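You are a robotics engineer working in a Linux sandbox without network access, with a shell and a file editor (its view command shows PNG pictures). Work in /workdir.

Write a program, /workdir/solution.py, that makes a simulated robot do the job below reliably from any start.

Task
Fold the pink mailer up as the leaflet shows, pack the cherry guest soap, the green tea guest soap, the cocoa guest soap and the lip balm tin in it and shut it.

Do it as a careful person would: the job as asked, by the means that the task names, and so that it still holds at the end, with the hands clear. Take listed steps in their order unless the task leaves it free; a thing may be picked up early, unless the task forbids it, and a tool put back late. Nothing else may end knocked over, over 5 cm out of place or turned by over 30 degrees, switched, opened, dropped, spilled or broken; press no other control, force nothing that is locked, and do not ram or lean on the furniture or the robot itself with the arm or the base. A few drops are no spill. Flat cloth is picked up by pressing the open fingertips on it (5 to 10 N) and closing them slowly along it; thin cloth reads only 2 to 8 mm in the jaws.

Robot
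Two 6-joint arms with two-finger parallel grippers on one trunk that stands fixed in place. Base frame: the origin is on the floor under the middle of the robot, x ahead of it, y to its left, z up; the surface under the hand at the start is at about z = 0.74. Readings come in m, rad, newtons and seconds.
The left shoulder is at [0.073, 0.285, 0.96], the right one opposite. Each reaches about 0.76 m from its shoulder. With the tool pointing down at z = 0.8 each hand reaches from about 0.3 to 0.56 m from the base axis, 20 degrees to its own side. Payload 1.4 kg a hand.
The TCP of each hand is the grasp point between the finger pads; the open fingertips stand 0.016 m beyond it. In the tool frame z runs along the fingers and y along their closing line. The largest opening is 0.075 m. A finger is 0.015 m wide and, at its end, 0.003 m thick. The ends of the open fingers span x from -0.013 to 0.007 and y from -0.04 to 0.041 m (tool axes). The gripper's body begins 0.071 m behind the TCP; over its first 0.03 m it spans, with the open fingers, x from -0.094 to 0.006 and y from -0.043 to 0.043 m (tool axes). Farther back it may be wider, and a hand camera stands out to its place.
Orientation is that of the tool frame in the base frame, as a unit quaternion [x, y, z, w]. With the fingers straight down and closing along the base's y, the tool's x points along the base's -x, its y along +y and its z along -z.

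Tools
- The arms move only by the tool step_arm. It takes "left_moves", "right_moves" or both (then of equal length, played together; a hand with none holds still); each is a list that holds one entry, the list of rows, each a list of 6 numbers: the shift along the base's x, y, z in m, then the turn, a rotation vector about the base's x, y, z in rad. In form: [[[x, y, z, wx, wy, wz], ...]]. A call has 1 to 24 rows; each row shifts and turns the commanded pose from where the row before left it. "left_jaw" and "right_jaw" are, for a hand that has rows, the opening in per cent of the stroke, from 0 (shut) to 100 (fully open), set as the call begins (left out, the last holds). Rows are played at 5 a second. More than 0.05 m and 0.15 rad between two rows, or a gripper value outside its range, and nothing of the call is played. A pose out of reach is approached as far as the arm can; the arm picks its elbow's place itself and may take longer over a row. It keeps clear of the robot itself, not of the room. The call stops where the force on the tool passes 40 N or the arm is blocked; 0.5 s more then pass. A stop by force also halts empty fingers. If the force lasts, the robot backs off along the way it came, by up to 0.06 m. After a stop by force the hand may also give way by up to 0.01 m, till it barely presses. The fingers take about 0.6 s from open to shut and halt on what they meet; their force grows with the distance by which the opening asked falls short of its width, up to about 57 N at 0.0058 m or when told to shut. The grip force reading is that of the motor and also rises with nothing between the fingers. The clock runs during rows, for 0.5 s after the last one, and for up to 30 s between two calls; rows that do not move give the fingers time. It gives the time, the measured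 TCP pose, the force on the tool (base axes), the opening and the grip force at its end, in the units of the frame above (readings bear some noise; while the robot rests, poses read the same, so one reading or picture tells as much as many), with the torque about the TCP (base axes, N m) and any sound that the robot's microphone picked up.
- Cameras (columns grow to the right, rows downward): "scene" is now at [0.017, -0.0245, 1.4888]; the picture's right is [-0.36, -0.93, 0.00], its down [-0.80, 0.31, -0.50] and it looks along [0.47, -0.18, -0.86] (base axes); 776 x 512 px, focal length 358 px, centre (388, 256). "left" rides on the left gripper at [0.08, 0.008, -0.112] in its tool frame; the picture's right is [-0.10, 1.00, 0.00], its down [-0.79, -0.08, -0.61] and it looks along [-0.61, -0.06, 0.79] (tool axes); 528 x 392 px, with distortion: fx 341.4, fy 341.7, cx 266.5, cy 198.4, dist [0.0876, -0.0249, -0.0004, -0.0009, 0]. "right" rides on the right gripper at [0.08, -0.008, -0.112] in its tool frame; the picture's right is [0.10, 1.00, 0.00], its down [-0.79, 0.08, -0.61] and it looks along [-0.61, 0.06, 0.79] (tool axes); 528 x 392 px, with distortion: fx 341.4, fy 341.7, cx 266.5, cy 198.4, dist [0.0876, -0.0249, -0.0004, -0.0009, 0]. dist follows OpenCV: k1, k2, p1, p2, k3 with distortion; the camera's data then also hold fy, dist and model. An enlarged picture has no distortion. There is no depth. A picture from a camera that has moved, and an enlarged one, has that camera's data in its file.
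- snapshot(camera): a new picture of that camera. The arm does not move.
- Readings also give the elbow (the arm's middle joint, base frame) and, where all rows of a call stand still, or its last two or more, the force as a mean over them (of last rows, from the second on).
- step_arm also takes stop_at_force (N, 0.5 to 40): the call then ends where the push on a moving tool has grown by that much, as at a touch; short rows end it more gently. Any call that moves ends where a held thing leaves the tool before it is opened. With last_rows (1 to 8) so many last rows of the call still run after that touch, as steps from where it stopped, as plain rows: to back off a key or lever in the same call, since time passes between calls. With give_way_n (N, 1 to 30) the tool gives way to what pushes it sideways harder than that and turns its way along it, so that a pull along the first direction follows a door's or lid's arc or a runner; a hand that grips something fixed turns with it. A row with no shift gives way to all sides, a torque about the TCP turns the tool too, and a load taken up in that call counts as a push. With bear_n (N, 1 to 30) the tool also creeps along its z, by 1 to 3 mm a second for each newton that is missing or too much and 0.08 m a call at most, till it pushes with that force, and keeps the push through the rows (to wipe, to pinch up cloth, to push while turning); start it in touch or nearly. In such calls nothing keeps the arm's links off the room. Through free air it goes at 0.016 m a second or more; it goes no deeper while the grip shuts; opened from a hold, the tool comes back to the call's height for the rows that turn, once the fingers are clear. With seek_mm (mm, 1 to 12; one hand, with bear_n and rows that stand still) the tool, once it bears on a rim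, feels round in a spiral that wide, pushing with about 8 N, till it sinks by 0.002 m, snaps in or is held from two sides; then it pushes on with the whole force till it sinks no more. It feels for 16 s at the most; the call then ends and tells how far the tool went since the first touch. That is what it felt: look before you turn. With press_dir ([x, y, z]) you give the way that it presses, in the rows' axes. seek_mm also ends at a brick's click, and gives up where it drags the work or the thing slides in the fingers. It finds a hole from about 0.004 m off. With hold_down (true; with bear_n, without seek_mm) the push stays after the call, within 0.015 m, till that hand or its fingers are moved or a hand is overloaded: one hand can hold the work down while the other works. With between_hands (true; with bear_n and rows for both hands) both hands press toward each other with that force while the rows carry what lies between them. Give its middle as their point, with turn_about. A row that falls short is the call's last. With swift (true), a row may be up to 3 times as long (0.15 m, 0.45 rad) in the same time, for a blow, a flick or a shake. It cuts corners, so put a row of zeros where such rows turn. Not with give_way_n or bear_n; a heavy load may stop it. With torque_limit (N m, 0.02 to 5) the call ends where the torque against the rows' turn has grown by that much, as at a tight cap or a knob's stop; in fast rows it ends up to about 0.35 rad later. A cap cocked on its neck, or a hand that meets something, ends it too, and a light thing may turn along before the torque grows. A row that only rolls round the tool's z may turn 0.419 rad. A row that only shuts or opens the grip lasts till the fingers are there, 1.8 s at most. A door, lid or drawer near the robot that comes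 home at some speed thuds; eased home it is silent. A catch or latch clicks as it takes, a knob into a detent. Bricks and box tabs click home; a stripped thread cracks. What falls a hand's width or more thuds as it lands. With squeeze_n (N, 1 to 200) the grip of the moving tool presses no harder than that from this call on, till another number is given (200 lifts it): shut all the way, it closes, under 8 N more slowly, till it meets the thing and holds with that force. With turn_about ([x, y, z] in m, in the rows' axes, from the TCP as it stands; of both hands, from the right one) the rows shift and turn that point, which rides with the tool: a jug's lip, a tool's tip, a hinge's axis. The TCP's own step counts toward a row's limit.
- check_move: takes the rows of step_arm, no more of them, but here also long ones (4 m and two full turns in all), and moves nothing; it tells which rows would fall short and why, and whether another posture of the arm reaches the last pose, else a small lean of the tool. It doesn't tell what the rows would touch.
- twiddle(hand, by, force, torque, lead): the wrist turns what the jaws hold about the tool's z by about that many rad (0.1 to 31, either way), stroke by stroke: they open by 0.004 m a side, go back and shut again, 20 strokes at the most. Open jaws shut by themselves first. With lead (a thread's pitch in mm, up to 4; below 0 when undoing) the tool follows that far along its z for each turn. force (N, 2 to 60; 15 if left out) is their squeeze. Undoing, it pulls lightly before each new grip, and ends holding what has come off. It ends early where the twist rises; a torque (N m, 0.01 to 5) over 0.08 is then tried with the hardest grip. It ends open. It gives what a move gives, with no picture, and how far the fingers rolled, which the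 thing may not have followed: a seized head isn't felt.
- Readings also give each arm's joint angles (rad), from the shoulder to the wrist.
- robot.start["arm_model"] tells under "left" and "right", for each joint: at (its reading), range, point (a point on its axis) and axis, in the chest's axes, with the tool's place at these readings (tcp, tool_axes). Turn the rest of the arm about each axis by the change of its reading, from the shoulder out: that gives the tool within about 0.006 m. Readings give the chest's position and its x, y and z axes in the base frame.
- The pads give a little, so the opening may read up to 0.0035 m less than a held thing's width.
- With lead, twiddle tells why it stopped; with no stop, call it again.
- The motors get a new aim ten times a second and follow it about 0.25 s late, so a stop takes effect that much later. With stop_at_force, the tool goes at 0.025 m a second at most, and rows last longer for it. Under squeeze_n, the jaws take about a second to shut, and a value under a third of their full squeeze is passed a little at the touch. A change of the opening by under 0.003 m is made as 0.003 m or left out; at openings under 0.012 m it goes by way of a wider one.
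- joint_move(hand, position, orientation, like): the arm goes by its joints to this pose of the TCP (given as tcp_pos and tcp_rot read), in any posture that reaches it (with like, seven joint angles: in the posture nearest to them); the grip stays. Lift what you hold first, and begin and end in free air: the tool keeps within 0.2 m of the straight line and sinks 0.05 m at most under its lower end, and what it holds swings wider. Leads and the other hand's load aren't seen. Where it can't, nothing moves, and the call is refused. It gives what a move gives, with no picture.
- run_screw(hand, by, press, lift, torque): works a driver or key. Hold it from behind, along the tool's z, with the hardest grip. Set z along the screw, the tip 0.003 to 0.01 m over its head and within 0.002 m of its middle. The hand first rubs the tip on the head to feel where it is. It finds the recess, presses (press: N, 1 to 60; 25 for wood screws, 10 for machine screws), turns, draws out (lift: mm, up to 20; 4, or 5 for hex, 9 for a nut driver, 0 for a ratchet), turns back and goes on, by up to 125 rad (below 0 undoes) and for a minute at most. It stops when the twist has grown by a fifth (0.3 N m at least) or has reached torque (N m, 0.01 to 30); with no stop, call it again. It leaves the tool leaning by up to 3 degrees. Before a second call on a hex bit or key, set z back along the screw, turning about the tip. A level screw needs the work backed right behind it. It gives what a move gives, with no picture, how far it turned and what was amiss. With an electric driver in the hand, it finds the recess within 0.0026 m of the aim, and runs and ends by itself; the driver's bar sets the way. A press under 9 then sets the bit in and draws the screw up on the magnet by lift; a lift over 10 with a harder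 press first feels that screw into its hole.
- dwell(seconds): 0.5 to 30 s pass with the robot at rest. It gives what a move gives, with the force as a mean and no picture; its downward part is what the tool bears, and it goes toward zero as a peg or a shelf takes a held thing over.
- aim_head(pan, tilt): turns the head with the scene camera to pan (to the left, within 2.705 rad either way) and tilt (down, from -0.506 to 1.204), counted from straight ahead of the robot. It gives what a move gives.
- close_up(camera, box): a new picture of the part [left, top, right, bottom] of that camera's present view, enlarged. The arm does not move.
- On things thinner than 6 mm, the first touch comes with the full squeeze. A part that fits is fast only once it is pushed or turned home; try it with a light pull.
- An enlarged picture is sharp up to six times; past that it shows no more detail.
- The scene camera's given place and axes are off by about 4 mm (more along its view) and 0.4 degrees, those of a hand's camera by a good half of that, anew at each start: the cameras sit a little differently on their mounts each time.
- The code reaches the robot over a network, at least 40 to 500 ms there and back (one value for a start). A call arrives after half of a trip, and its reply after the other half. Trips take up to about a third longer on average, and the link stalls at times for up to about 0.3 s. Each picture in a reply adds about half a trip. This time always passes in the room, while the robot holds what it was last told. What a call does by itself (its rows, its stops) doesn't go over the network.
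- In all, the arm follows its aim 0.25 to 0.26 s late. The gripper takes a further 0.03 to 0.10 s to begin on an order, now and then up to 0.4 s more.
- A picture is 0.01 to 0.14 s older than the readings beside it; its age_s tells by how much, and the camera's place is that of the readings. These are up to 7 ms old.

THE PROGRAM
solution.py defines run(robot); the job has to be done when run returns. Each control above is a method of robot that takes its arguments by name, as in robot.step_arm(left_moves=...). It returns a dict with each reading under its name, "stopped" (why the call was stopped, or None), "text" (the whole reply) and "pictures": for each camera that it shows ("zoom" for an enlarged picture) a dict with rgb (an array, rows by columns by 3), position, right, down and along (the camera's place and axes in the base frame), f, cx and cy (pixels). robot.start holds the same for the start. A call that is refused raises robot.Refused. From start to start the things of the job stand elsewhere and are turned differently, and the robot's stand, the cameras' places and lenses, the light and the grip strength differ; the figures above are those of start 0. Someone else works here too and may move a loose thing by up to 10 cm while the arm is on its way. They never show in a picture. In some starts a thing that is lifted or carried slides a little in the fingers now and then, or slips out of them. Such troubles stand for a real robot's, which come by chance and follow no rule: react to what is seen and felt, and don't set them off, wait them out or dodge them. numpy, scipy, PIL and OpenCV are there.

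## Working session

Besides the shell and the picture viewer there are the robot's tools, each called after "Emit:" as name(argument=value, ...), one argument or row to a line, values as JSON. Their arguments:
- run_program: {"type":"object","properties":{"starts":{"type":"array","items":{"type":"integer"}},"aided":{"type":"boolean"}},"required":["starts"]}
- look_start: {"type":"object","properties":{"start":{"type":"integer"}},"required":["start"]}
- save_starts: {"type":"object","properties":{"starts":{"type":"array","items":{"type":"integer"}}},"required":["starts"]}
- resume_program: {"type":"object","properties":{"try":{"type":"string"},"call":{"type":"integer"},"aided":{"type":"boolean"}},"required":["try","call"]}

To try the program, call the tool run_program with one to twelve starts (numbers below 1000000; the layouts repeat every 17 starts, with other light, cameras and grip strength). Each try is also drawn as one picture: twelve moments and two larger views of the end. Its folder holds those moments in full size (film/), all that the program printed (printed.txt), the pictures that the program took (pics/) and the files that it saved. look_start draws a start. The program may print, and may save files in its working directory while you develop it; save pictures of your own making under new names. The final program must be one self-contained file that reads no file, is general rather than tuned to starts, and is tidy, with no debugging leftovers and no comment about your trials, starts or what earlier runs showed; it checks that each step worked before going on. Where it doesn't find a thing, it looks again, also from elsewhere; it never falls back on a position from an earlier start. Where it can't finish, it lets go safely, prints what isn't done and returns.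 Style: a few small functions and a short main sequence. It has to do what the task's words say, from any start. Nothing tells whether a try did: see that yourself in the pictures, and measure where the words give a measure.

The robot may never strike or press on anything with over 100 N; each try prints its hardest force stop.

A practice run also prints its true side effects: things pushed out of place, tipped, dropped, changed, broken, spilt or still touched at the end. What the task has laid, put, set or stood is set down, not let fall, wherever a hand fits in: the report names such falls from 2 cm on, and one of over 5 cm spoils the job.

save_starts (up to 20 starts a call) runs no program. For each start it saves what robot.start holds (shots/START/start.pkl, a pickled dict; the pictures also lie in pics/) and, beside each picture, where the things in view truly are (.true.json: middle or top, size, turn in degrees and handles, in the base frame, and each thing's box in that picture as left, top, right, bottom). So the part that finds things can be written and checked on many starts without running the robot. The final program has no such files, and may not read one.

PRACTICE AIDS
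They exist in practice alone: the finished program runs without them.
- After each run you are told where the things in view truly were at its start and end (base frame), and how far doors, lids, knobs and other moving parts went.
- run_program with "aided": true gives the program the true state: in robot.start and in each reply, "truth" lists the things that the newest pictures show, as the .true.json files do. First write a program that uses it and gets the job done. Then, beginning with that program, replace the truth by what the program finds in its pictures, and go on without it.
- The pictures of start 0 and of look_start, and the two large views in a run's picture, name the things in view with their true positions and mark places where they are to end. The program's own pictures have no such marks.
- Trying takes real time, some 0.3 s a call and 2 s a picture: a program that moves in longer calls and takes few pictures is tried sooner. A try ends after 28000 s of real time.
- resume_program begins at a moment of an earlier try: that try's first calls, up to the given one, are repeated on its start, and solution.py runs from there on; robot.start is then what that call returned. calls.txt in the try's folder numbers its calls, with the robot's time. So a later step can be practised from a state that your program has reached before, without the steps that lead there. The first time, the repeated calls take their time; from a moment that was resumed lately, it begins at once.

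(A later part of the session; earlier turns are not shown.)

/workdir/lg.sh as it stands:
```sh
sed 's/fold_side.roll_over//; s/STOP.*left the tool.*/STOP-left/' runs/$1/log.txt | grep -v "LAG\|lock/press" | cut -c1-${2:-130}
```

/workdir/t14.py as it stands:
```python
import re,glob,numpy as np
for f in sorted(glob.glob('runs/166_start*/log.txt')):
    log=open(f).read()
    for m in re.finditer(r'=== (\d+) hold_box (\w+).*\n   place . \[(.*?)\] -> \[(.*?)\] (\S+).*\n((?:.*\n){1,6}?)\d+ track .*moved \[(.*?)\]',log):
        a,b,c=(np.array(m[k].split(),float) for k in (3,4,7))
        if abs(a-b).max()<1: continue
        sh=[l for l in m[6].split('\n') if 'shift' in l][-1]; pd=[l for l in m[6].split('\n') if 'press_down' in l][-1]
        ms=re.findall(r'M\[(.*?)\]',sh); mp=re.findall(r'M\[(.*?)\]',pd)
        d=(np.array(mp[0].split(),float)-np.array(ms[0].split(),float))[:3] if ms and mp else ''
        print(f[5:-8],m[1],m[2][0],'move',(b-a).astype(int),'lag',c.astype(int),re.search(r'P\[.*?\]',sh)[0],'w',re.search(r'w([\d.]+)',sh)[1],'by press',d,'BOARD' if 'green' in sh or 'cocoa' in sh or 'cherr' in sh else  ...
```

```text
truly, parts that move: pink mailer left outer wall turns from 90 (shut) to 0 (open) degrees: 0 at the start, 0 to 90.4 on the way, 89.6 at the end; pink mailer left wall top turns from 90 (shut) to 0 (open) degrees: 0 at the start, -1.8 to 91.1 on the way, 90.1 at the end; pink mailer left front ear turns from 90 (shut) to 0 (open) degrees: -0 at the start, -0 to 155.1 on the way, 89.6 at the end; pink mailer left inner wall turns from 90 (shut) to 0 (open) degrees: 0 at the start, -1.6 to 110.2 on the way, 89.2 at the end; pink mailer left back ear turns from 90 (shut) to 0 (open) degrees: 0 at the start, -1 to 158.6 on the way, 89.6 at the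 end; pink mailer front wall turns from 90 (shut) to 0 (open) degrees: 0 at the start, 0 to 90.5 on the way, 89.2 at the end; pink mailer back wall turns from 90 (shut) to 0 (open) degrees: -0 at the start, -0 to 137.1 on the way, 91.2 at the end; pink mailer left lid wing turns from 90 (shut) to 0 (open) degrees: 0 at the start, 0 to 143.5 on the way, 89.1 at the end

start 221: the program ran to its end; ended at 743 s after 463 calls; force stops 0; side effects: none; picture: runs/166_start221/film.png
truly, at the start (base frame, m): pink mailer middle [0.461, -0.183, 0.741], turned -96.0 degrees; cherry guest soap middle [0.39, 0.135, 0.757], turned -88.0 degrees; pink mailer inside top [0.465, -0.183, 0.743], turned -96.0 degrees; green tea guest soap middle [0.489, 0.139, 0.757], turned -88.0 degrees; cocoa guest soap middle [0.352, -0.506, 0.757], turned -110.0 degrees; lip balm tin middle [0.446, -0.54, 0.757], turned -110.0 degrees; pink mailer right front ear middle [0.354, -0.301, 0.741], turned to -0.0 degrees (shut 90.0, open 0.0); pink mailer left front ear middle [0.38, -0.045, 0.741], turned to -0.0 degrees (shut 90.0, open 0.0); pink mailer front wall middle [0.366, -0.173, 0.741], turned to 0.0 degrees (shut 90.0, open 0.0); pink mailer right outer wall middle [0.448, -0.317, 0.741], turned to 0.0 degrees (shut 90.0, open 0.0); pink mailer right wall top middle [0.444, -0.352, 0.741], turned to 0.0 degrees (shut 90.0, open 0.0); pink mailer right inner wall middle [0.441, -0.386, 0.741], turned to 0.0 degrees (shut 90.0, open 0.0); pink mailer left outer wall middle [0.474, -0.048, 0.741], turned to 0.0 degrees (shut 90.0, open 0.0); pink mailer left wall top middle [0.478, -0.014, 0.741], turned to 0.0 degrees (shut 90.0, open 0.0); pink mailer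 left inner wall middle [0.481, 0.021, 0.741], turned to 0.0 degrees (shut 90.0, open 0.0); order board middle [0.439, 0.137, 0.744], turned -88.0 degrees
truly, at the end (base frame, m): pink mailer middle [0.388, -0.07, 0.741], turned -103.0 degrees; cherry guest soap middle [0.432, -0.023, 0.752], turned 165.0 degrees; pink mailer inside top [0.392, -0.07, 0.743], turned -103.0 degrees; green tea guest soap middle [0.38, -0.059, 0.752], turned 171.0 degrees; sample board middle [0.399, -0.523, 0.744], turned -110.0 degrees; pink mailer right wall top middle [0.366, -0.167, 0.805], turned to 89.9 degrees (shut 90.0, open 0.0); pink mailer right outer wall middle [0.365, -0.17, 0.773], turned to 89.6 degrees (shut 90.0, open 0.0); pink mailer right front ear middle [0.331, -0.159, 0.772], turned to 89.6 degrees (shut 90.0, open 0.0); pink mailer right inner wall middle [0.367, -0.164, 0.773], turned to 89.4 degrees (shut 90.0, open 0.0); pink mailer right lid wing middle [0.368, -0.16, 0.779], turned to 89.1 degrees (shut 90.0, open 0.0); pink mailer right back ear middle [0.4, -0.175, 0.771], turned to 89.6 degrees (shut 90.0, open 0.0); order board middle [0.439, 0.137, 0.744], turned -88.0 degrees; pink mailer left front ear middle [0.375, 0.036, 0.772], turned to 89.6 degrees (shut 90.0, open 0.0); pink mailer left wall top middle [0.41, 0.028, 0.804], turned to 90.7 degrees (shut 90.0, open 0.0); pink mailer left outer wall middle [0.411, 0.031, 0.773], turned to 89.6 degrees (shut 90.0, open 0.0); pink mailer lid middle [0.388, -0.07, 0.802], turned to 90.9 degrees (shut 90.0, open 0.0)
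truly, parts that move: pink mailer right front ear turns from 90 (shut) to 0 (open) degrees: -0 at the start, -0 to 159 on the way, 89.6 at the end; pink mailer left front ear turns from 90 (shut) to 0 (open) degrees: -0 at the start, -0 to 157 on the way, 89.6 at the end; pink mailer front wall turns from 90 (shut) to 0 (open) degrees: 0 at the start, 0 to 89.9 on the way, 89.2 at the end; pink mailer right outer wall turns from 90 (shut) to 0 (open) degrees: 0 at the start, 0 to 90.4 on the way, 89.6 at the end; pink mailer right wall top turns from 90 (shut) to 0 (open) degrees: 0 at the start, 0 to 98.4 on the way, 89.9 at the end; pink mailer right inner wall turns from 90 (shut) to 0 (open) degrees: 0 at the start, 0 to 109.3 on the way, 89.4 at the end; pink mailer left outer wall turns from 90 (shut) to 0 (open) degrees: 0 at the start, 0 to 90.5 on the way, 89.6 at the end; pink mailer left wall top turns from 90 (shut) to 0 (open) degrees: 0 at the start, -1.2 to 98.2 on the way, 90.7 at the end

start 226: the program ran to its end; ended at 867 s after 536 calls; force stops 0; side effects: none; picture: runs/166_start226/film.png
truly, at the start (base frame, m): pink mailer middle [0.294, -0.122, 0.741], turned -90.0 degrees; cherry guest soap middle [0.338, 0.173, 0.757], turned 7.0 degrees; pink mailer inside top [0.298, -0.122, 0.743], turned -90.0 degrees; green tea guest soap middle [0.326, 0.273, 0.757], turned 7.0 degrees; cocoa guest soap middle [0.441, -0.498, 0.757], turned 71.0 degrees; lip balm tin middle [0.346, -0.466, 0.757], turned 71.0 degrees; pink mailer left outer wall middle [0.294, 0.013, 0.741], turned to 0.0 degrees (shut 90.0, open 0.0); pink mailer left wall top middle [0.295, 0.048, 0.741], turned to 0.0 degrees (shut 90.0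, open 0.0); pink mailer left inner wall middle [0.295, 0.082, 0.741], turned to 0.0 degrees (shut 90.0, open 0.0); pink mailer left front ear middle [0.2, 0.007, 0.741], turned to -0.0 degrees (shut 90.0, open 0.0); pink mailer left back ear middle [0.389, 0.006, 0.741], turned to 0.0 degrees (shut 90.0, open 0.0); pink mailer right outer wall middle [0.293, -0.257, 0.741], turned to 0.0 degrees (shut 90.0, open 0.0); pink mailer front wall middle [0.198, -0.121, 0.741], turned to 0.0 degrees (shut 90.0, open 0.0); pink mailer right wall top middle [0.293, -0.292, 0.741], turned to 0.0 degrees (shut 90.0, open 0.0); pink mailer right inner wall middle [0.293, -0.326, 0.741], turned to 0.0 degrees (shut 90.0, open 0.0); pink mailer right back ear middle [0.387, -0.251, 0.741], turned to 0.0 degrees (shut 90.0, open 0.0)
truly, at the end (base frame, m): pink mailer middle [0.379, -0.063, 0.741], turned -110.0 degrees; cherry guest soap middle [0.42, -0.026, 0.752], turned -21.0 degrees; pink mailer inside top [0.383, -0.064, 0.743], turned -110.0 degrees; green tea guest soap middle [0.358, -0.059, 0.752], turned -22.0 degrees; sample board middle [0.394, -0.482, 0.744], turned 71.0 degrees; order board middle [0.332, 0.223, 0.744], turned 7.0 degrees; pink mailer right wall top middle [0.344, -0.157, 0.805], turned to 90.1 degrees (shut 90.0, open 0.0); pink mailer right back ear middle [0.377, -0.169, 0.771], turned to 89.6 degrees (shut 90.0, open 0.0); pink mailer right outer wall middle [0.343, -0.16, 0.773], turned to 89.6 degrees (shut 90.0, open 0.0); pink mailer right inner wall middle [0.345, -0.153, 0.773], turned to 89.2 degrees (shut 90.0, open 0.0); pink mailer right lid wing middle [0.347, -0.149, 0.779], turned to 89.1 degrees (shut 90.0, open 0.0); pink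 mailer left wall top middle [0.414, 0.031, 0.805], turned to 89.4 degrees (shut 90.0, open 0.0); pink mailer left outer wall middle [0.415, 0.034, 0.773], turned to 89.6 degrees (shut 90.0, open 0.0); pink mailer lid middle [0.379, -0.063, 0.802], turned to 90.9 degrees (shut 90.0, open 0.0); pink mailer left inner wall middle [0.413, 0.028, 0.774], turned to 90.0 degrees (shut 90.0, open 0.0); pink mailer left lid wing middle [0.411, 0.024, 0.779], turned to 89.1 degrees (shut 90.0, open 0.0)
truly, parts that move: pink mailer left outer wall turns from 90 (shut) to 0 (open) degrees: 0 at the start, 0 to 90.5 on the way, 89.6 at the end; pink mailer left wall top turns from 90 (shut) to 0 (open) degrees: 0 at the start, -1.5 to 90.9 on the way, 89.4 at the end; pink mailer left inner wall turns from 90 (shut) to 0 (open) degrees: 0 at the start, -1.6 to 119.6 on the way, 90 at the end; pink mailer left front ear turns from 90 (shut) to 0 (open) degrees: -0 at the start, -0 to 160.8 on the way, 89.6 at the end; pink mailer left back ear turns from 90 (shut) to 0 (open) degrees: 0 at the start, -1.2 to 163.9 on the way, 89.6 at the end; pink mailer right outer wall turns from 90 (shut) to 0 (open) degrees: 0 at the start, 0 to 90.4 on the way, 89.6 at the end; pink mailer front wall turns from 90 (shut) to 0 (open) degrees: 0 at the start, 0 to 90.4 on the way, 89.2 at the end; pink mailer right wall top turns from 90 (shut) to 0 (open) degrees: 0 at the start, -0.9 to 98.1 on the way, 90.1 at the end

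start 227: the program ran to its end; ended at 802 s after 497 calls; force stops 0; side effects: none; picture: runs/166_start227/film.png
truly, at the start (base frame, m): pink mailer middle [0.466, -0.187, 0.741], turned -92.0 degrees; cherry guest soap middle [0.435, 0.124, 0.757], turned -90.0 degrees; pink mailer inside top [0.47, -0.187, 0.743], turned -92.0 degrees; green tea guest soap middle [0.535, 0.124, 0.757], turned -90.0 degrees; cocoa guest soap middle [0.421, -0.5, 0.757], turned -90.0 degrees; lip balm tin middle [0.521, -0.5, 0.757], turned -90.0 degrees; sample board middle [0.471, -0.5, 0.744], turned -90.0 degrees; order board middle [0.485, 0.124, 0.744], turned -90.0 degrees; pink mailer right inner wall middle [0.458, -0.391, 0.741], turned to 0.0 degrees (shut 90.0, open 0.0); pink mailer right front ear middle [0.367, -0.312, 0.741], turned to -0.0 degrees (shut 90.0, open 0.0); pink mailer right wall top middle [0.46, -0.356, 0.741], turned to 0.0 degrees (shut 90.0, open 0.0); pink mailer right outer wall middle [0.461, -0.322, 0.741], turned to 0.0 degrees (shut 90.0, open 0.0)
truly, at the end (base frame, m): pink mailer middle [0.386, -0.057, 0.741], turned -96.0 degrees; cherry guest soap middle [0.429, -0.011, 0.752], turned 177.0 degrees; green tea guest soap middle [0.375, -0.045, 0.752], turned 165.0 degrees; sample board middle [0.471, -0.5, 0.744], turned -90.0 degrees; pink mailer right wall top middle [0.375, -0.157, 0.805], turned to 88.8 degrees (shut 90.0, open 0.0); pink mailer right outer wall middle [0.375, -0.16, 0.773], turned to 89.6 degrees (shut 90.0, open 0.0); pink mailer right inner wall middle [0.376, -0.153, 0.774], turned to 90.6 degrees (shut 90.0, open 0.0); pink mailer right lid wing middle [0.376, -0.149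, 0.779], turned to 89.1 degrees (shut 90.0, open 0.0); order board middle [0.483, 0.129, 0.744], turned -88.0 degrees; pink mailer left wall top middle [0.397, 0.042, 0.805], turned to 90.4 degrees (shut 90.0, open 0.0); pink mailer left front ear middle [0.361, 0.046, 0.772], turned to 89.6 degrees (shut 90.0, open 0.0); pink mailer left outer wall middle [0.397, 0.046, 0.773], turned to 89.6 degrees (shut 90.0, open 0.0); pink mailer left inner wall middle [0.396, 0.038, 0.773], turned to 88.9 degrees (shut 90.0, open 0.0); pink mailer left lid wing middle [0.396, 0.034, 0.779], turned to 89.1 degrees (shut 90.0, open 0.0); pink mailer front wall middle [0.322, -0.05, 0.773], turned to 89.2 degrees (shut 90.0, open 0.0); pink mailer tuck flap middle [0.325, -0.051, 0.772], turned to 88.7 degrees (shut 90.0, open 0.0)
truly, parts that move: pink mailer right inner wall turns from 90 (shut) to 0 (open) degrees: 0 at the start, 0 to 109.8 on the way, 90.6 at the end; pink mailer right front ear turns from 90 (shut) to 0 (open) degrees: -0 at the start, -0 to 160.3 on the way, 89.6 at the end; pink mailer right wall top turns from 90 (shut) to 0 (open) degrees: 0 at the start, 0 to 98.1 on the way, 88.8 at the end; pink mailer right outer wall turns from 90 (shut) to 0 (open) degrees: 0 at the start, 0 to 90.4 on the way, 89.6 at the end; pink mailer front wall turns from 90 (shut) to 0 (open) degrees: 0 at the start, 0 to 90.6 on the way, 89.2 at the end; pink mailer right back ear turns from 90 (shut) to 0 (open) degrees: 0 at the start, -5.2 to 156.9 on the way, 89.6 at the end; pink mailer left front ear turns from 90 (shut) to 0 (open) degrees: -0 at the start, -0 to 159.2 on the way, 89.6 at the end; pink mailer back wall turns from 90 (shut) to 0 (open) degrees: -0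 at the start, -0 to 138 on the way, 91.2 at the end

start 228: the program ran to its end; ended at 918 s after 474 calls; force stops 0; side effects: none; picture: runs/166_start228/film.png
truly, at the start (base frame, m): pink mailer middle [0.3, -0.036, 0.741], turned -110.0 degrees; cherry guest soap middle [0.339, 0.345, 0.757], turned -121.0 degrees; pink mailer inside top [0.304, -0.038, 0.743], turned -110.0 degrees; green tea guest soap middle [0.425, 0.295, 0.757], turned -121.0 degrees; cocoa guest soap middle [0.401, -0.391, 0.757], turned 77.0 degrees; lip balm tin middle [0.303, -0.369, 0.757], turned 77.0 degrees; pink mailer right outer wall middle [0.255, -0.163, 0.741], turned to 0.0 degrees (shut 90.0, open 0.0); pink mailer right back ear middle [0.345, -0.189, 0.741], turned to 0.0 degrees (shut 90.0, open 0.0); pink mailer right wall top middle [0.243, -0.196, 0.741], turned to 0.0 degrees (shut 90.0, open 0.0); pink mailer right inner wall middle [0.231, -0.228, 0.741], turned to 0.0 degrees (shut 90.0, open 0.0); pink mailer left outer wall middle [0.346, 0.091, 0.741], turned to 0.0 degrees (shut 90.0, open 0.0); pink mailer left wall top middle [0.358, 0.124, 0.741], turned to 0.0 degrees (shut 90.0, open 0.0); pink mailer left front ear middle [0.255, 0.117, 0.741], turned to -0.0 degrees (shut 90.0, open 0.0); pink mailer back wall middle [0.39, -0.069, 0.741], turned to -0.0 degrees (shut 90.0, open 0.0); pink mailer left inner wall middle [0.369, 0.156, 0.741], turned to 0.0 degrees (shut 90.0, open 0.0); pink mailer right lid wing middle [0.441, -0.209, 0.741], turned to 0.0 degrees (shut 90.0, open 0.0)
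truly, at the end (base frame, m): pink mailer middle [0.377, -0.056, 0.741], turned -101.0 degrees; cherry guest soap middle [0.417, -0.01, 0.752], turned 173.0 degrees; pink mailer inside top [0.38, -0.057, 0.743], turned -101.0 degrees; green tea guest soap middle [0.359, -0.04, 0.752], turned 168.0 degrees; order board middle [0.382, 0.32, 0.744], turned -120.0 degrees; sample board middle [0.352, -0.38, 0.744], turned 77.0 degrees; pink mailer right wall top middle [0.357, -0.154, 0.805], turned to 90.4 degrees (shut 90.0, open 0.0); pink mailer right front ear middle [0.322, -0.147, 0.772], turned to 89.6 degrees (shut 90.0, open 0.0); pink mailer right outer wall middle [0.356, -0.158, 0.773], turned to 89.6 degrees (shut 90.0, open 0.0); pink mailer right lid wing middle [0.358, -0.147, 0.779], turned to 89.1 degrees (shut 90.0, open 0.0); pink mailer right back ear middle [0.391, -0.161, 0.771], turned to 89.6 degrees (shut 90.0, open 0.0); pink mailer left wall top middle [0.396, 0.042, 0.805], turned to 90.2 degrees (shut 90.0, open 0.0); pink mailer left front ear middle [0.361, 0.049, 0.772], turned to 89.6 degrees (shut 90.0, open 0.0); pink mailer left outer wall middle [0.397, 0.045, 0.773], turned to 89.6 degrees (shut 90.0, open 0.0); pink mailer left inner wall middle [0.396, 0.038, 0.773], turned to 89.1 degrees (shut 90.0, open 0.0); pink mailer left lid wing middle [0.395, 0.035, 0.779], turned to 89.1 degrees (shut 90.0, open 0.0)
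truly, parts that move: pink mailer right outer wall turns from 90 (shut) to 0 (open) degrees: 0 at the start, 0 to 90.4 on the way, 89.6 at the end; pink mailer right back ear turns from 90 (shut) to 0 (open) degrees: 0 at the start, -5.3 to 155.9 on the way, 89.6 at the end; pink mailer right wall top turns from 90 (shut) to 0 (open) degrees: 0 at the start, -2.5 to 98.3 on the way, 90.4 at the end; pink mailer right inner wall turns from 90 (shut) to 0 (open) degrees: 0 at the start, -3.8 to 108.3 on the way, 89 at the end; pink mailer left outer wall turns from 90 (shut) to 0 (open) degrees: 0 at the start, 0 to 90.4 on the way, 89.6 at the end; pink mailer left wall top turns from 90 (shut) to 0 (open) degrees: 0 at the start, -1.5 to 98.3 on the way, 90.2 at the end; pink mailer left front ear turns from 90 (shut) to 0 (open) degrees: -0 at the start, -0.1 to 154.5 on the way, 89.6 at the end; pink mailer back wall turns from 90 (shut) to 0 (open) degrees: -0 at the start, -0 to 138.1 on the way, 91.2 at the end

start 229: the program ran to its end; ended at 777 s after 498 calls; force stops 0; side effects: none; picture: runs/166_start229/film.png
truly, at the start (base frame, m): pink mailer middle [0.317, -0.068, 0.741], turned -85.0 degrees; cherry guest soap middle [0.292, 0.235, 0.757], turned -107.0 degrees; pink mailer inside top [0.321, -0.067, 0.743], turned -85.0 degrees; green tea guest soap middle [0.388, 0.206, 0.757], turned -107.0 degrees; cocoa guest soap middle [0.401, -0.453, 0.757], turned 67.0 degrees; lip balm tin middle [0.309, -0.414, 0.757], turned 67.0 degrees; pink mailer left outer wall middle [0.306, 0.067, 0.741], turned to 0.0 degrees (shut 90.0, open 0.0); pink mailer left front ear middle [0.212, 0.052, 0.741], turned to -0.0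 degrees (shut 90.0, open 0.0); pink mailer left wall top middle [0.303, 0.102, 0.741], turned to 0.0 degrees (shut 90.0, open 0.0); pink mailer right outer wall middle [0.329, -0.202, 0.741], turned to 0.0 degrees (shut 90.0, open 0.0); pink mailer right wall top middle [0.331, -0.237, 0.741], turned to 0.0 degrees (shut 90.0, open 0.0); pink mailer left inner wall middle [0.3, 0.136, 0.741], turned to 0.0 degrees (shut 90.0, open 0.0); pink mailer right inner wall middle [0.334, -0.271, 0.741], turned to 0.0 degrees (shut 90.0, open 0.0); pink mailer front wall middle [0.222, -0.076, 0.741], turned to 0.0 degrees (shut 90.0, open 0.0); pink mailer left back ear middle [0.4, 0.068, 0.741], turned to 0.0 degrees (shut 90.0, open 0.0); pink mailer right back ear middle [0.422, -0.188, 0.741], turned to 0.0 degrees (shut 90.0, open 0.0)
truly, at the end (base frame, m): pink mailer middle [0.386, -0.066, 0.741], turned -106.0 degrees; cherry guest soap middle [0.436, -0.027, 0.752], turned 171.0 degrees; green tea guest soap middle [0.372, -0.05, 0.752], turned 160.0 degrees; sample board middle [0.355, -0.434, 0.744], turned 67.0 degrees; order board middle [0.34, 0.221, 0.744], turned -107.0 degrees; pink mailer right wall top middle [0.358, -0.162, 0.805], turned to 89.9 degrees (shut 90.0, open 0.0); pink mailer right outer wall middle [0.357, -0.165, 0.773], turned to 89.6 degrees (shut 90.0, open 0.0); pink mailer right front ear middle [0.323, -0.152, 0.772], turned to 89.6 degrees (shut 90.0, open 0.0); pink mailer right inner wall middle [0.359, -0.158, 0.773], turned to 89.4 degrees (shut 90.0, open 0.0); pink mailer right lid wing middle [0.36, -0.154, 0.779], turned to 89.1 degrees (shut 90.0, open 0.0); pink mailer right back ear middle [0.391, -0.172, 0.771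], turned to 89.6 degrees (shut 90.0, open 0.0); pink mailer left front ear middle [0.38, 0.04, 0.772], turned to 89.6 degrees (shut 90.0, open 0.0); pink mailer left wall top middle [0.414, 0.03, 0.804], turned to 91.1 degrees (shut 90.0, open 0.0); pink mailer left outer wall middle [0.415, 0.034, 0.773], turned to 89.6 degrees (shut 90.0, open 0.0); pink mailer left inner wall middle [0.413, 0.027, 0.773], turned to 88.3 degrees (shut 90.0, open 0.0); pink mailer left lid wing middle [0.412, 0.023, 0.779], turned to 89.0 degrees (shut 90.0, open 0.0)
truly, parts that move: pink mailer left outer wall turns from 90 (shut) to 0 (open) degrees: 0 at the start, 0 to 90.4 on the way, 89.6 at the end; pink mailer left front ear turns from 90 (shut) to 0 (open) degrees: -0 at the start, -0 to 158.5 on the way, 89.6 at the end; pink mailer left wall top turns from 90 (shut) to 0 (open) degrees: 0 at the start, -1.5 to 98.7 on the way, 91.1 at the end; pink mailer right outer wall turns from 90 (shut) to 0 (open) degrees: 0 at the start, 0 to 90.4 on the way, 89.6 at the end; pink mailer right wall top turns from 90 (shut) to 0 (open) degrees: 0 at the start, 0 to 98.2 on the way, 89.9 at the end; pink mailer left inner wall turns from 90 (shut) to 0 (open) degrees: 0 at the start, -1.5 to 104.6 on the way, 88.3 at the end; pink mailer right inner wall turns from 90 (shut) to 0 (open) degrees: 0 at the start, 0 to 107.1 on the way, 89.4 at the end; pink mailer front wall turns from 90 (shut) to 0 (open) degrees: 0 at the start, 0 to 92.1 on the way, 89.2 at the end

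start 231: the program ran to its end; ended at 783 s after 449 calls; force stops 0; side effects: none; picture: runs/166_start231/film.png
truly, at the start (base frame, m): pink mailer middle [0.471, -0.1, 0.741], turned -114.0 degrees; cherry guest soap middle [0.455, 0.191, 0.757], turned -63.0 degrees; pink mailer inside top [0.475, -0.101, 0.743], turned -114.0 degrees; green tea guest soap middle [0.544, 0.237, 0.757], turned -63.0 degrees; cocoa guest soap middle [0.421, -0.45, 0.757], turned -90.0 degrees; lip balm tin middle [0.521, -0.45, 0.757], turned -90.0 degrees; pink mailer right front ear middle [0.333, -0.18, 0.741], turned to -0.0 degrees (shut 90.0, open 0.0); pink mailer right outer wall middle [0.417, -0.223, 0.741], turned to 0.0 degrees (shut 90.0, open 0.0); pink mailer right wall top middle [0.403, -0.255, 0.741], turned to 0.0 degrees (shut 90.0, open 0.0); pink mailer right inner wall middle [0.39, -0.287, 0.741], turned to 0.0 degrees (shut 90.0, open 0.0); pink mailer front wall middle [0.384, -0.062, 0.741], turned to 0.0 degrees (shut 90.0, open 0.0); pink mailer left front ear middle [0.436, 0.056, 0.741], turned to -0.0 degrees (shut 90.0, open 0.0); pink mailer right back ear middle [0.506, -0.255, 0.741], turned to 0.0 degrees (shut 90.0, open 0.0); pink mailer back wall middle [0.559, -0.138, 0.741], turned to -0.0 degrees (shut 90.0, open 0.0); pink mailer left outer wall middle [0.525, 0.024, 0.741], turned to 0.0 degrees (shut 90.0, open 0.0); pink mailer left wall top middle [0.539, 0.056, 0.741], turned to 0.0 degrees (shut 90.0, open 0.0)
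truly, at the end (base frame, m): pink mailer middle [0.394, -0.043, 0.741], turned -99.0 degrees; cherry guest soap middle [0.439, -0.005, 0.752], turned 177.0 degrees; pink mailer inside top [0.398, -0.043, 0.743], turned -99.0 degrees; green tea guest soap middle [0.381, -0.027, 0.752], turned 164.0 degrees; sample board middle [0.471, -0.45, 0.744], turned -90.0 degrees; order board middle [0.499, 0.214, 0.744], turned -63.0 degrees; pink mailer right wall top middle [0.379, -0.142, 0.805], turned to 89.6 degrees (shut 90.0, open 0.0); pink mailer left wall top middle [0.41, 0.056, 0.805], turned to 88.8 degrees (shut 90.0, open 0.0); pink mailer right front ear middle [0.344, -0.136, 0.772], turned to 89.6 degrees (shut 90.0, open 0.0); pink mailer left front ear middle [0.374, 0.062, 0.772], turned to 89.6 degrees (shut 90.0, open 0.0); pink mailer right outer wall middle [0.379, -0.145, 0.773], turned to 89.6 degrees (shut 90.0, open 0.0); pink mailer right inner wall middle [0.38, -0.138, 0.774], turned to 89.7 degrees (shut 90.0, open 0.0); pink mailer right lid wing middle [0.38, -0.134, 0.779], turned to 89.1 degrees (shut 90.0, open 0.0); pink mailer left outer wall middle [0.41, 0.06, 0.773], turned to 89.6 degrees (shut 90.0, open 0.0); pink mailer left inner wall middle [0.409, 0.053, 0.774], turned to 90.6 degrees (shut 90.0, open 0.0); pink mailer left lid wing middle [0.408, 0.049, 0.779], turned to 89.1 degrees (shut 90.0, open 0.0)
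truly, parts that move: pink mailer right front ear turns from 90 (shut) to 0 (open) degrees: -0 at the start, -0 to 159.6 on the way, 89.6 at the end; pink mailer right outer wall turns from 90 (shut) to 0 (open) degrees: 0 at the start, 0 to 90.4 on the way, 89.6 at the end; pink mailer right wall top turns from 90 (shut) to 0 (open) degrees: 0 at the start, 0 to 98.3 on the way, 89.6 at the end; pink mailer right inner wall turns from 90 (shut) to 0 (open) degrees: 0 at the start, 0 to 109.7 on the way, 89.7 at the end; pink mailer front wall turns from 90 (shut) to 0 (open) degrees: 0 at the start, 0 to 89.8 on the way, 89.2 at the end; pink mailer left front ear turns from 90 (shut) to 0 (open) degrees: -0 at the start, -0 to 154.1 on the way, 89.6 at the end; pink mailer right back ear turns from 90 (shut) to 0 (open) degrees: 0 at the start, -5.4 to 157.7 on the way, 89.6 at the end; pink mailer back wall turns from 90 (shut) to 0 (open) degrees: -0 at the start, -0 to 138.2 on the way, 91.2 at the end

start 234: the program ran to its end; ended at 839 s after 507 calls; force stops 1, the hardest at 68 N; side effects: none; picture: runs/166_start234/film.png
truly, at the start (base frame, m): pink mailer middle [0.373, -0.16, 0.741], turned -86.0 degrees; cherry guest soap middle [0.438, 0.176, 0.757], turned 101.0 degrees; pink mailer inside top [0.377, -0.16, 0.743], turned -86.0 degrees; green tea guest soap middle [0.34, 0.156, 0.757], turned 101.0 degrees; cocoa guest soap middle [0.433, -0.527, 0.757], turned 73.0 degrees; lip balm tin middle [0.338, -0.497, 0.757], turned 73.0 degrees; pink mailer left front ear middle [0.269, -0.039, 0.741], turned to -0.0 degrees (shut 90.0, open 0.0); pink mailer right front ear middle [0.289, -0.295, 0.741], turned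 to -0.0 degrees (shut 90.0, open 0.0); pink mailer right wall top middle [0.386, -0.329, 0.741], turned to 0.0 degrees (shut 90.0, open 0.0); pink mailer left wall top middle [0.359, 0.01, 0.741], turned to 0.0 degrees (shut 90.0, open 0.0); pink mailer right inner wall middle [0.389, -0.363, 0.741], turned to 0.0 degrees (shut 90.0, open 0.0); pink mailer left inner wall middle [0.357, 0.044, 0.741], turned to 0.0 degrees (shut 90.0, open 0.0); pink mailer right outer wall middle [0.383, -0.294, 0.741], turned to 0.0 degrees (shut 90.0, open 0.0); pink mailer left outer wall middle [0.362, -0.025, 0.741], turned to 0.0 degrees (shut 90.0, open 0.0); sample board middle [0.386, -0.512, 0.744], turned 73.0 degrees; pink mailer front wall middle [0.278, -0.167, 0.741], turned to 0.0 degrees (shut 90.0, open 0.0)
truly, at the end (base frame, m): pink mailer middle [0.365, -0.076, 0.741], turned -105.0 degrees; cherry guest soap middle [0.409, -0.039, 0.752], turned -9.0 degrees; pink mailer inside top [0.368, -0.077, 0.743], turned -105.0 degrees; green tea guest soap middle [0.348, -0.063, 0.752], turned 164.0 degrees; sample board middle [0.386, -0.512, 0.744], turned 72.0 degrees; order board middle [0.389, 0.166, 0.744], turned 101.0 degrees; pink mailer right wall top middle [0.338, -0.173, 0.805], turned to 90.0 degrees (shut 90.0, open 0.0); pink mailer right outer wall middle [0.337, -0.176, 0.773], turned to 89.6 degrees (shut 90.0, open 0.0); pink mailer right front ear middle [0.304, -0.163, 0.772], turned to 89.6 degrees (shut 90.0, open 0.0); pink mailer right inner wall middle [0.339, -0.169, 0.773], turned to 89.4 degrees (shut 90.0, open 0.0); pink mailer right lid wing middle [0.34, -0.165, 0.779], turned to 89.1 degrees (shut 90.0, open 0.0); pink mailer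 right back ear middle [0.371, -0.182, 0.771], turned to 89.6 degrees (shut 90.0, open 0.0); pink mailer left front ear middle [0.357, 0.03, 0.772], turned to 89.6 degrees (shut 90.0, open 0.0); pink mailer left wall top middle [0.391, 0.02, 0.805], turned to 89.6 degrees (shut 90.0, open 0.0); pink mailer left outer wall middle [0.392, 0.024, 0.773], turned to 89.6 degrees (shut 90.0, open 0.0); pink mailer lid middle [0.365, -0.076, 0.802], turned to 90.9 degrees (shut 90.0, open 0.0)
truly, parts that move: pink mailer left front ear turns from 90 (shut) to 0 (open) degrees: -0 at the start, -0 to 159.8 on the way, 89.6 at the end; pink mailer right front ear turns from 90 (shut) to 0 (open) degrees: -0 at the start, -0 to 155 on the way, 89.6 at the end; pink mailer right wall top turns from 90 (shut) to 0 (open) degrees: 0 at the start, -1.5 to 98.1 on the way, 90 at the end; pink mailer left wall top turns from 90 (shut) to 0 (open) degrees: 0 at the start, 0 to 91.7 on the way, 89.6 at the end; pink mailer right inner wall turns from 90 (shut) to 0 (open) degrees: 0 at the start, -1.5 to 108.2 on the way, 89.4 at the end; pink mailer left inner wall turns from 90 (shut) to 0 (open) degrees: 0 at the start, 0 to 109.1 on the way, 89.7 at the end; pink mailer right outer wall turns from 90 (shut) to 0 (open) degrees: 0 at the start, 0 to 90.4 on the way, 89.6 at the end; pink mailer left outer wall turns from 90 (shut) to 0 (open) degrees: 0 at the start, 0 to 90.5 on the way, 89.6 at the end
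Trouble: stopped in row 8 (left hand): the force on the tool passed its limit at 68 N (the readings are from after the stop); the commanded pose is now the measured one.

start 241: the program ran to its end; ended at 983 s after 498 calls; force stops 0; side effects: none; picture: runs/166_start241/film.png
truly, at the start (base frame, m): pink mailer middle [0.432, -0.198, 0.741], turned -74.0 degrees; cherry guest soap middle [0.451, 0.137, 0.757], turned -116.0 degrees; pink mailer inside top [0.436, -0.197, 0.743], turned -74.0 degrees; green tea guest soap middle [0.541, 0.094, 0.757], turned -116.0 degrees; cocoa guest soap middle [0.371, -0.5, 0.757], turned -90.0 degrees; lip balm tin middle [0.471, -0.5, 0.757], turned -90.0 degrees; pink mailer left inner wall middle [0.376, -0.001, 0.741], turned to 0.0 degrees (shut 90.0, open 0.0); pink mailer left front ear middle [0.306, -0.1, 0.741], turned to -0.0 degrees (shut 90.0, open 0.0); pink mailer left wall top middle [0.385, -0.034, 0.741], turned to 0.0 degrees (shut 90.0, open 0.0); pink mailer left outer wall middle [0.395, -0.068, 0.741], turned to 0.0 degrees (shut 90.0, open 0.0); pink mailer front wall middle [0.34, -0.224, 0.741], turned to 0.0 degrees (shut 90.0, open 0.0); pink mailer left back ear middle [0.487, -0.048, 0.741], turned to 0.0 degrees (shut 90.0, open 0.0); pink mailer right front ear middle [0.376, -0.347, 0.741], turned to -0.0 degrees (shut 90.0, open 0.0); order board middle [0.496, 0.116, 0.744], turned -116.0 degrees; pink mailer right outer wall middle [0.469, -0.328, 0.741], turned to 0.0 degrees (shut 90.0, open 0.0); pink mailer right wall top middle [0.478, -0.361, 0.741], turned to 0.0 degrees (shut 90.0, open 0.0)
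truly, at the end (base frame, m): pink mailer middle [0.357, -0.061, 0.741], turned -105.0 degrees; cherry guest soap middle [0.401, -0.02, 0.752], turned 162.0 degrees; pink mailer inside top [0.361, -0.062, 0.743], turned -105.0 degrees; green tea guest soap middle [0.345, -0.046, 0.752], turned 162.0 degrees; sample board middle [0.421, -0.5, 0.744], turned -90.0 degrees; pink mailer right wall top middle [0.331, -0.158, 0.805], turned to 90.2 degrees (shut 90.0, open 0.0); pink mailer right outer wall middle [0.33, -0.161, 0.773], turned to 89.6 degrees (shut 90.0, open 0.0); pink mailer right back ear middle [0.365, -0.166, 0.771], turned to 89.6 degrees (shut 90.0, open 0.0); pink mailer right inner wall middle [0.332, -0.154, 0.773], turned to 89.2 degrees (shut 90.0, open 0.0); pink mailer right lid wing middle [0.333, -0.15, 0.779], turned to 89.1 degrees (shut 90.0, open 0.0); pink mailer left front ear middle [0.349, 0.045, 0.772], turned to 89.6 degrees (shut 90.0, open 0.0); pink mailer left wall top middle [0.383, 0.036, 0.805], turned to 90.1 degrees (shut 90.0, open 0.0); pink mailer left outer wall middle [0.384, 0.039, 0.773], turned to 89.6 degrees (shut 90.0, open 0.0); order board middle [0.496, 0.116, 0.744], turned -116.0 degrees; pink mailer left inner wall middle [0.382, 0.032, 0.773], turned to 89.2 degrees (shut 90.0, open 0.0); pink mailer left lid wing middle [0.381, 0.028, 0.779], turned to 89.1 degrees (shut 90.0, open 0.0)
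truly, parts that move: pink mailer left inner wall turns from 90 (shut) to 0 (open) degrees: 0 at the start, -2.9 to 108.2 on the way, 89.2 at the end; pink mailer left front ear turns from 90 (shut) to 0 (open) degrees: -0 at the start, -0 to 164.2 on the way, 89.6 at the end; pink mailer left wall top turns from 90 (shut) to 0 (open) degrees: 0 at the start, -3 to 94.4 on the way, 90.1 at the end; pink mailer left outer wall turns from 90 (shut) to 0 (open) degrees: 0 at the start, 0 to 90.5 on the way, 89.6 at the end; pink mailer front wall turns from 90 (shut) to 0 (open) degrees: 0 at the start, 0 to 89.7 on the way, 89.2 at the end; pink mailer left back ear turns from 90 (shut) to 0 (open) degrees: 0 at the start, -0.9 to 162.6 on the way, 89.6 at the end; pink mailer right front ear turns from 90 (shut) to 0 (open) degrees: -0 at the start, -0 to 156.9 on the way, 89.6 at the end; pink mailer right outer wall turns from 90 (shut) to 0 (open) degrees: 0 at the start, 0 to 90.4 on the way, 89.6 at the end

start 242: the program ran to its end; ended at 900 s after 467 calls; force stops 0; side effects: none; picture: runs/166_start242/film.png
truly, at the start (base frame, m): pink mailer middle [0.362, -0.065, 0.741], turned -116.0 degrees; cherry guest soap middle [0.425, 0.294, 0.757], turned 129.0 degrees; pink mailer inside top [0.366, -0.066, 0.743], turned -116.0 degrees; green tea guest soap middle [0.348, 0.23, 0.757], turned 129.0 degrees; cocoa guest soap middle [0.361, -0.372, 0.757], turned 97.0 degrees; lip balm tin middle [0.262, -0.385, 0.757], turned 97.0 degrees; pink mailer left front ear middle [0.334, 0.092, 0.741], turned to -0.0 degrees (shut 90.0, open 0.0); pink mailer front wall middle [0.277, -0.023, 0.741], turned to 0.0 degrees (shut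 90.0, open 0.0); pink mailer right outer wall middle [0.303, -0.186, 0.741], turned to 0.0 degrees (shut 90.0, open 0.0); pink mailer right wall top middle [0.288, -0.217, 0.741], turned to 0.0 degrees (shut 90.0, open 0.0); pink mailer left outer wall middle [0.422, 0.057, 0.741], turned to 0.0 degrees (shut 90.0, open 0.0); pink mailer right front ear middle [0.222, -0.139, 0.741], turned to -0.0 degrees (shut 90.0, open 0.0); pink mailer right inner wall middle [0.273, -0.248, 0.741], turned to 0.0 degrees (shut 90.0, open 0.0); pink mailer left wall top middle [0.437, 0.088, 0.741], turned to 0.0 degrees (shut 90.0, open 0.0); pink mailer left inner wall middle [0.452, 0.119, 0.741], turned to 0.0 degrees (shut 90.0, open 0.0); pink mailer right back ear middle [0.391, -0.221, 0.741], turned to 0.0 degrees (shut 90.0, open 0.0)
truly, at the end (base frame, m): pink mailer middle [0.363, -0.079, 0.741], turned -102.0 degrees; cherry guest soap middle [0.405, -0.03, 0.752], turned -10.0 degrees; pink mailer inside top [0.367, -0.08, 0.743], turned -102.0 degrees; green tea guest soap middle [0.344, -0.07, 0.752], turned 163.0 degrees; sample board middle [0.311, -0.378, 0.744], turned 97.0 degrees; order board middle [0.389, 0.26, 0.744], turned 131.0 degrees; pink mailer right wall top middle [0.343, -0.178, 0.805], turned to 89.8 degrees (shut 90.0, open 0.0); pink mailer right front ear middle [0.308, -0.17, 0.772], turned to 89.6 degrees (shut 90.0, open 0.0); pink mailer right outer wall middle [0.342, -0.181, 0.773], turned to 89.6 degrees (shut 90.0, open 0.0); pink mailer right lid wing middle [0.344, -0.17, 0.779], turned to 89.1 degrees (shut 90.0, open 0.0); pink mailer right back ear middle [0.377, -0.185, 0.771], turned to 89.6 degrees (shut 90.0, open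 0.0); pink mailer left wall top middle [0.384, 0.019, 0.805], turned to 90.3 degrees (shut 90.0, open 0.0); pink mailer left front ear middle [0.349, 0.026, 0.772], turned to 89.6 degrees (shut 90.0, open 0.0); pink mailer left outer wall middle [0.385, 0.022, 0.773], turned to 89.6 degrees (shut 90.0, open 0.0); pink mailer left inner wall middle [0.383, 0.015, 0.773], turned to 89.1 degrees (shut 90.0, open 0.0); pink mailer lid middle [0.364, -0.08, 0.802], turned to 90.9 degrees (shut 90.0, open 0.0)
truly, parts that move: pink mailer left front ear turns from 90 (shut) to 0 (open) degrees: -0 at the start, -0 to 157.8 on the way, 89.6 at the end; pink mailer front wall turns from 90 (shut) to 0 (open) degrees: 0 at the start, 0 to 92.1 on the way, 89.2 at the end; pink mailer right outer wall turns from 90 (shut) to 0 (open) degrees: 0 at the start, 0 to 90.4 on the way, 89.6 at the end; pink mailer right wall top turns from 90 (shut) to 0 (open) degrees: 0 at the start, -0.8 to 98.3 on the way, 89.8 at the end; pink mailer left outer wall turns from 90 (shut) to 0 (open) degrees: 0 at the start, 0 to 90.5 on the way, 89.6 at the end; pink mailer right front ear turns from 90 (shut) to 0 (open) degrees: -0 at the start, -0 to 157 on the way, 89.6 at the end; pink mailer right inner wall turns from 90 (shut) to 0 (open) degrees: 0 at the start, -0.6 to 109.2 on the way, 89.5 at the end; pink mailer left wall top turns from 90 (shut) to 0 (open) degrees: 0 at the start, 0 to 92.4 on the way, 90.3 at the end
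```

```bash
cd /workdir; cat sum.sh; grep -H "RETRY\|FAILED" runs/166_start*/log.txt | cut -c1-200; grep -H "^LEFT" runs/166_start*/log.txt | cut -c1-40 | tr '\n' ' '; echo; bash lg.sh 166_start234 220 | grep -B32 -A14 "RETRY"
```

```text
# summary of a run number: stops, failures and last lines
for d in runs/$1_start*; do echo "## $d: $(grep -c . $d/log.txt) lines, $(grep '^===' $d/log.txt | tail -1)"; grep -E 'STOP|FAIL|CHECK|RETRY' $d/log.txt | grep -v 'left the tool' | cut -c1-${2:-200}; done
runs/166_start234/log.txt:RETRY Trouble: stopped in row 8 (left hand): the force on the tool passed its limit at 68 N (the readings are from after the stop); the commanded pose is now the measured one
runs/166_start206/log.txt:LEFT [] {'righ runs/166_start209/log.txt:LEFT [] {'left runs/166_start220/log.txt:LEFT [] {'righ runs/166_start221/log.txt:LEFT [] {'righ runs/166_start226/log.txt:LEFT [] {'left runs/166_start227/log.txt:LEFT [] {'righ runs/166_start228/log.txt:LEFT [] {'righ runs/166_start229/log.txt:LEFT [] {'left runs/166_start231/log.txt:LEFT [] {'righ runs/166_start234/log.txt:LEFT [] {'left runs/166_start241/log.txt:LEFT [] {'left runs/166_start242/log.txt:LEFT [] {'left 
=== 0 survey t=0 real=0
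RETRY Trouble: stopped in row 8 (left hand): the force on the tool passed its limit at 68 N (the readings are from after the stop); the commanded pose is now the measured one. attempt find_things survey calibrate travel 
=== 24 TROUBLE t=28 real=29
26 let_go/withdraw l[21 425 144]P[-0 0 0] 
27 let_go/withdraw l[21 425 144]P[-0 0 0] 
   NOTE the left forearm leant on something, up to 30 N
28 let_go/withdraw l[2 431 167]P[4 30 12] 
   NOTE the left forearm leant on something, up to 31 N
29 park/travel l[-46 519 187]P[-0 0 1] 
=== 30 survey t=35 real=35
gauge [13.3 -4.4  0.2]
=== 83 lay_out t=109 real=126
   place l [386 -164 4] -> [416 -164 -14] 1.7 [33 39 21 99] [32 218 28 99] rim [38 39 42 45]
   place r [386 -164 4] -> [386 -134 22] 19.8 [2 15 21 99] [34 163 28 99] rim [38 34 33 18 8]
   choose l lay_out/drag 0.1 20>-40 [41 166 32 29 99]
   choose r lay_out/drag 0.1 20>-40 [53 107 33 30 99]
```

```bash
cd /workdir && sed -i "s/16\[25\]_start/166_start/" t14.py && python3 t14.py; grep -h -B1 -A0 "^LEFT" runs/166_start*/log.txt | grep track | cut -c1-120
```

```text
166_start206 109 l move [  0   0 -12] lag [ 3 -3  1] P[-1 -1 -2] w 2.3 by press [-2.  1. -1.] 
166_start206 149 l move [-90   0  42] lag [10  1  0] P[-3 1 2] w 2.4 by press  
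166_start206 204 r move [15  0  0] lag [-8  2  1] P[8 0 -10] w 2.0 by press  
166_start206 290 l move [30 15  0] lag [-1  1  0] P[3 -0 -5] w 8.6 by press  
166_start209 123 l move [ 15  75 -24] lag [-2 -2 -1] P[-6 2 2] w 2.2 by press [-2.  3.  1.] 
166_start209 161 l move [-45 -75  42] lag [14  4  1] P[-4 -1 0] w 2.2 by press  
166_start220 88 l move [  0   0 -24] lag [4 2 1] P[-3 -0 -1] w 2.2 by press  
166_start220 127 l move [-60   0  42] lag [9 2 0] P[-3 -1 -2] w 2.2 by press [-2.  1.  0.] 
166_start221 93 l move [-45   0 -18] lag [2 2 0] P[-1 -1 -3] w 2.3 by press  
166_start221 132 l move [-30 -15  30] lag [12  2  0] P[-3 -1 -1] w 2.5 by press  
166_start226 154 l move [45 75 -6] lag [-6 -6 -1] P[-2 1 -2] w 2.2 by press  
166_start226 193 l move [-60 -60  42] lag [7 4 0] P[-3 0 0] w 2.2 by press [-1.  3.  0.] 
166_start226 249 r move [ 15 -15   0] lag [ 3  8 -4] P[7 0 -8] w 2.1 by press  
166_start227 121 l move [-15  15 -18] lag [3 0 1] P[-3 -1 -0] w 2.2 by press  
166_start227 159 l move [-75 -30  30] lag [ 9 -2  0] P[-3 0 0] w 2.5 by press  
166_start227 279 l move [15  0 -6] lag [ 0 -3  0] P[2 -0 -3] w 8.5 by press  
166_start228 146 l move [-15 -45  42] lag [7 4 1] P[-2 -0 -1] w 2.6 by press  
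166_start229 124 l move [  0  30 -12] lag [-2 -4  0] P[-3 1 -1] w 2.2 by press  
166_start229 164 l move [-45   0  42] lag [ 5 -1 -1] P[-2 0 -0] w 2.6 by press [-1.  2.  0.] 
166_start229 223 r move [  0 -15   0] lag [ 5  8 -2] P[1 2 -3] w 2.0 by press  
166_start229 283 l move [15  0  6] lag [ 1 -1  0] P[0 1 -1] w 8.7 by press  
166_start231 75 l move [  0  15 -12] lag [ 3 -1  0] P[-4 0 1] w 2.2 by press  
166_start231 113 l move [-105  -60   42] lag [12  5  0] P[-4 -1 -2] w 2.7 by press  
166_start234 138 l move [ 15  75 -36] lag [1 2 0] P[-6 1 2] w 2.3 by press [-2.  4.  0.] 
166_start234 178 l move [-75 -75  42] lag [9 5 2] P[-2 -2 -2] w 2.7 by press  
166_start241 111 l move [-15   0 -18] lag [6 3 1] P[-4 -1 0] w 2.4 by press  
166_start241 150 l move [-45 -15  30] lag [9 0 2] P[-3 1 0] w 2.0 by press  
166_start241 265 l move [15 15 -6] lag [-1 -4  0] P[2 1 -4] w 8.8 by press  
166_start242 93 l move [30  0 -6] lag [-2 -2  0] P[2 -0 -5] w 2.2 by press  
166_start242 131 l move [  0 -15  42] lag [7 3 0] P[-2 -1 -1] w 2.6 by press [-3.  0.  0.] 
166_start242 248 l move [ 0 30 -6] lag [ 2 -3 -1] P[1 1 -2] w 8.6 by press  
500 track  266/0.87 318/0.81 moved [1 -0 -0] err [ 1.2  0.4 -0.7] L89(91) 
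487 track  273/0.65 300/0.68 moved [-1 1 0] err [ 0.7 -0.5 -0.1] L90(91) 
456 track  216/0.57 211/0.75 moved [-6 1 0] err [-0.8 -0.3 -0.2] L94(91) 
461 track  295/0.74 moved [-1 2 0] err [ 0.2  1.7 -0.1] L89(91) 
534 track  323/0.76 moved [-1 2 0] err [ 0.9 -0.2 -0.1] L88(91) 
495 track  370/0.76 moved [0 0 0] err [-1.1 -2.1 -0.1] L89(91) 
472 track  219/0.72 236/0.70 moved [-1 1 0] err [-0.7  1.7 -0.7] L90(91) 
496 track  296/0.81 moved [-1 1 0] err [ 0.2 -0.6 -0.2] L90(91) 
447 track  242/0.65 moved [-0 0 0] err [-0.3  0.2 -0.1] L89(91) 
505 track  215/0.63 212/0.86 moved [-6 3 0] err [ 0.6 -0.3 -0.2] L94(91) 
496 track  222/0.62 228/0.71 moved [-5 3 1] err [0.2 1.7 0.6] L94(91) 
465 track  215/0.64 214/0.75 moved [-3 0 0] err [ 0.6 -0.8 -0.1] L94(91) 
```

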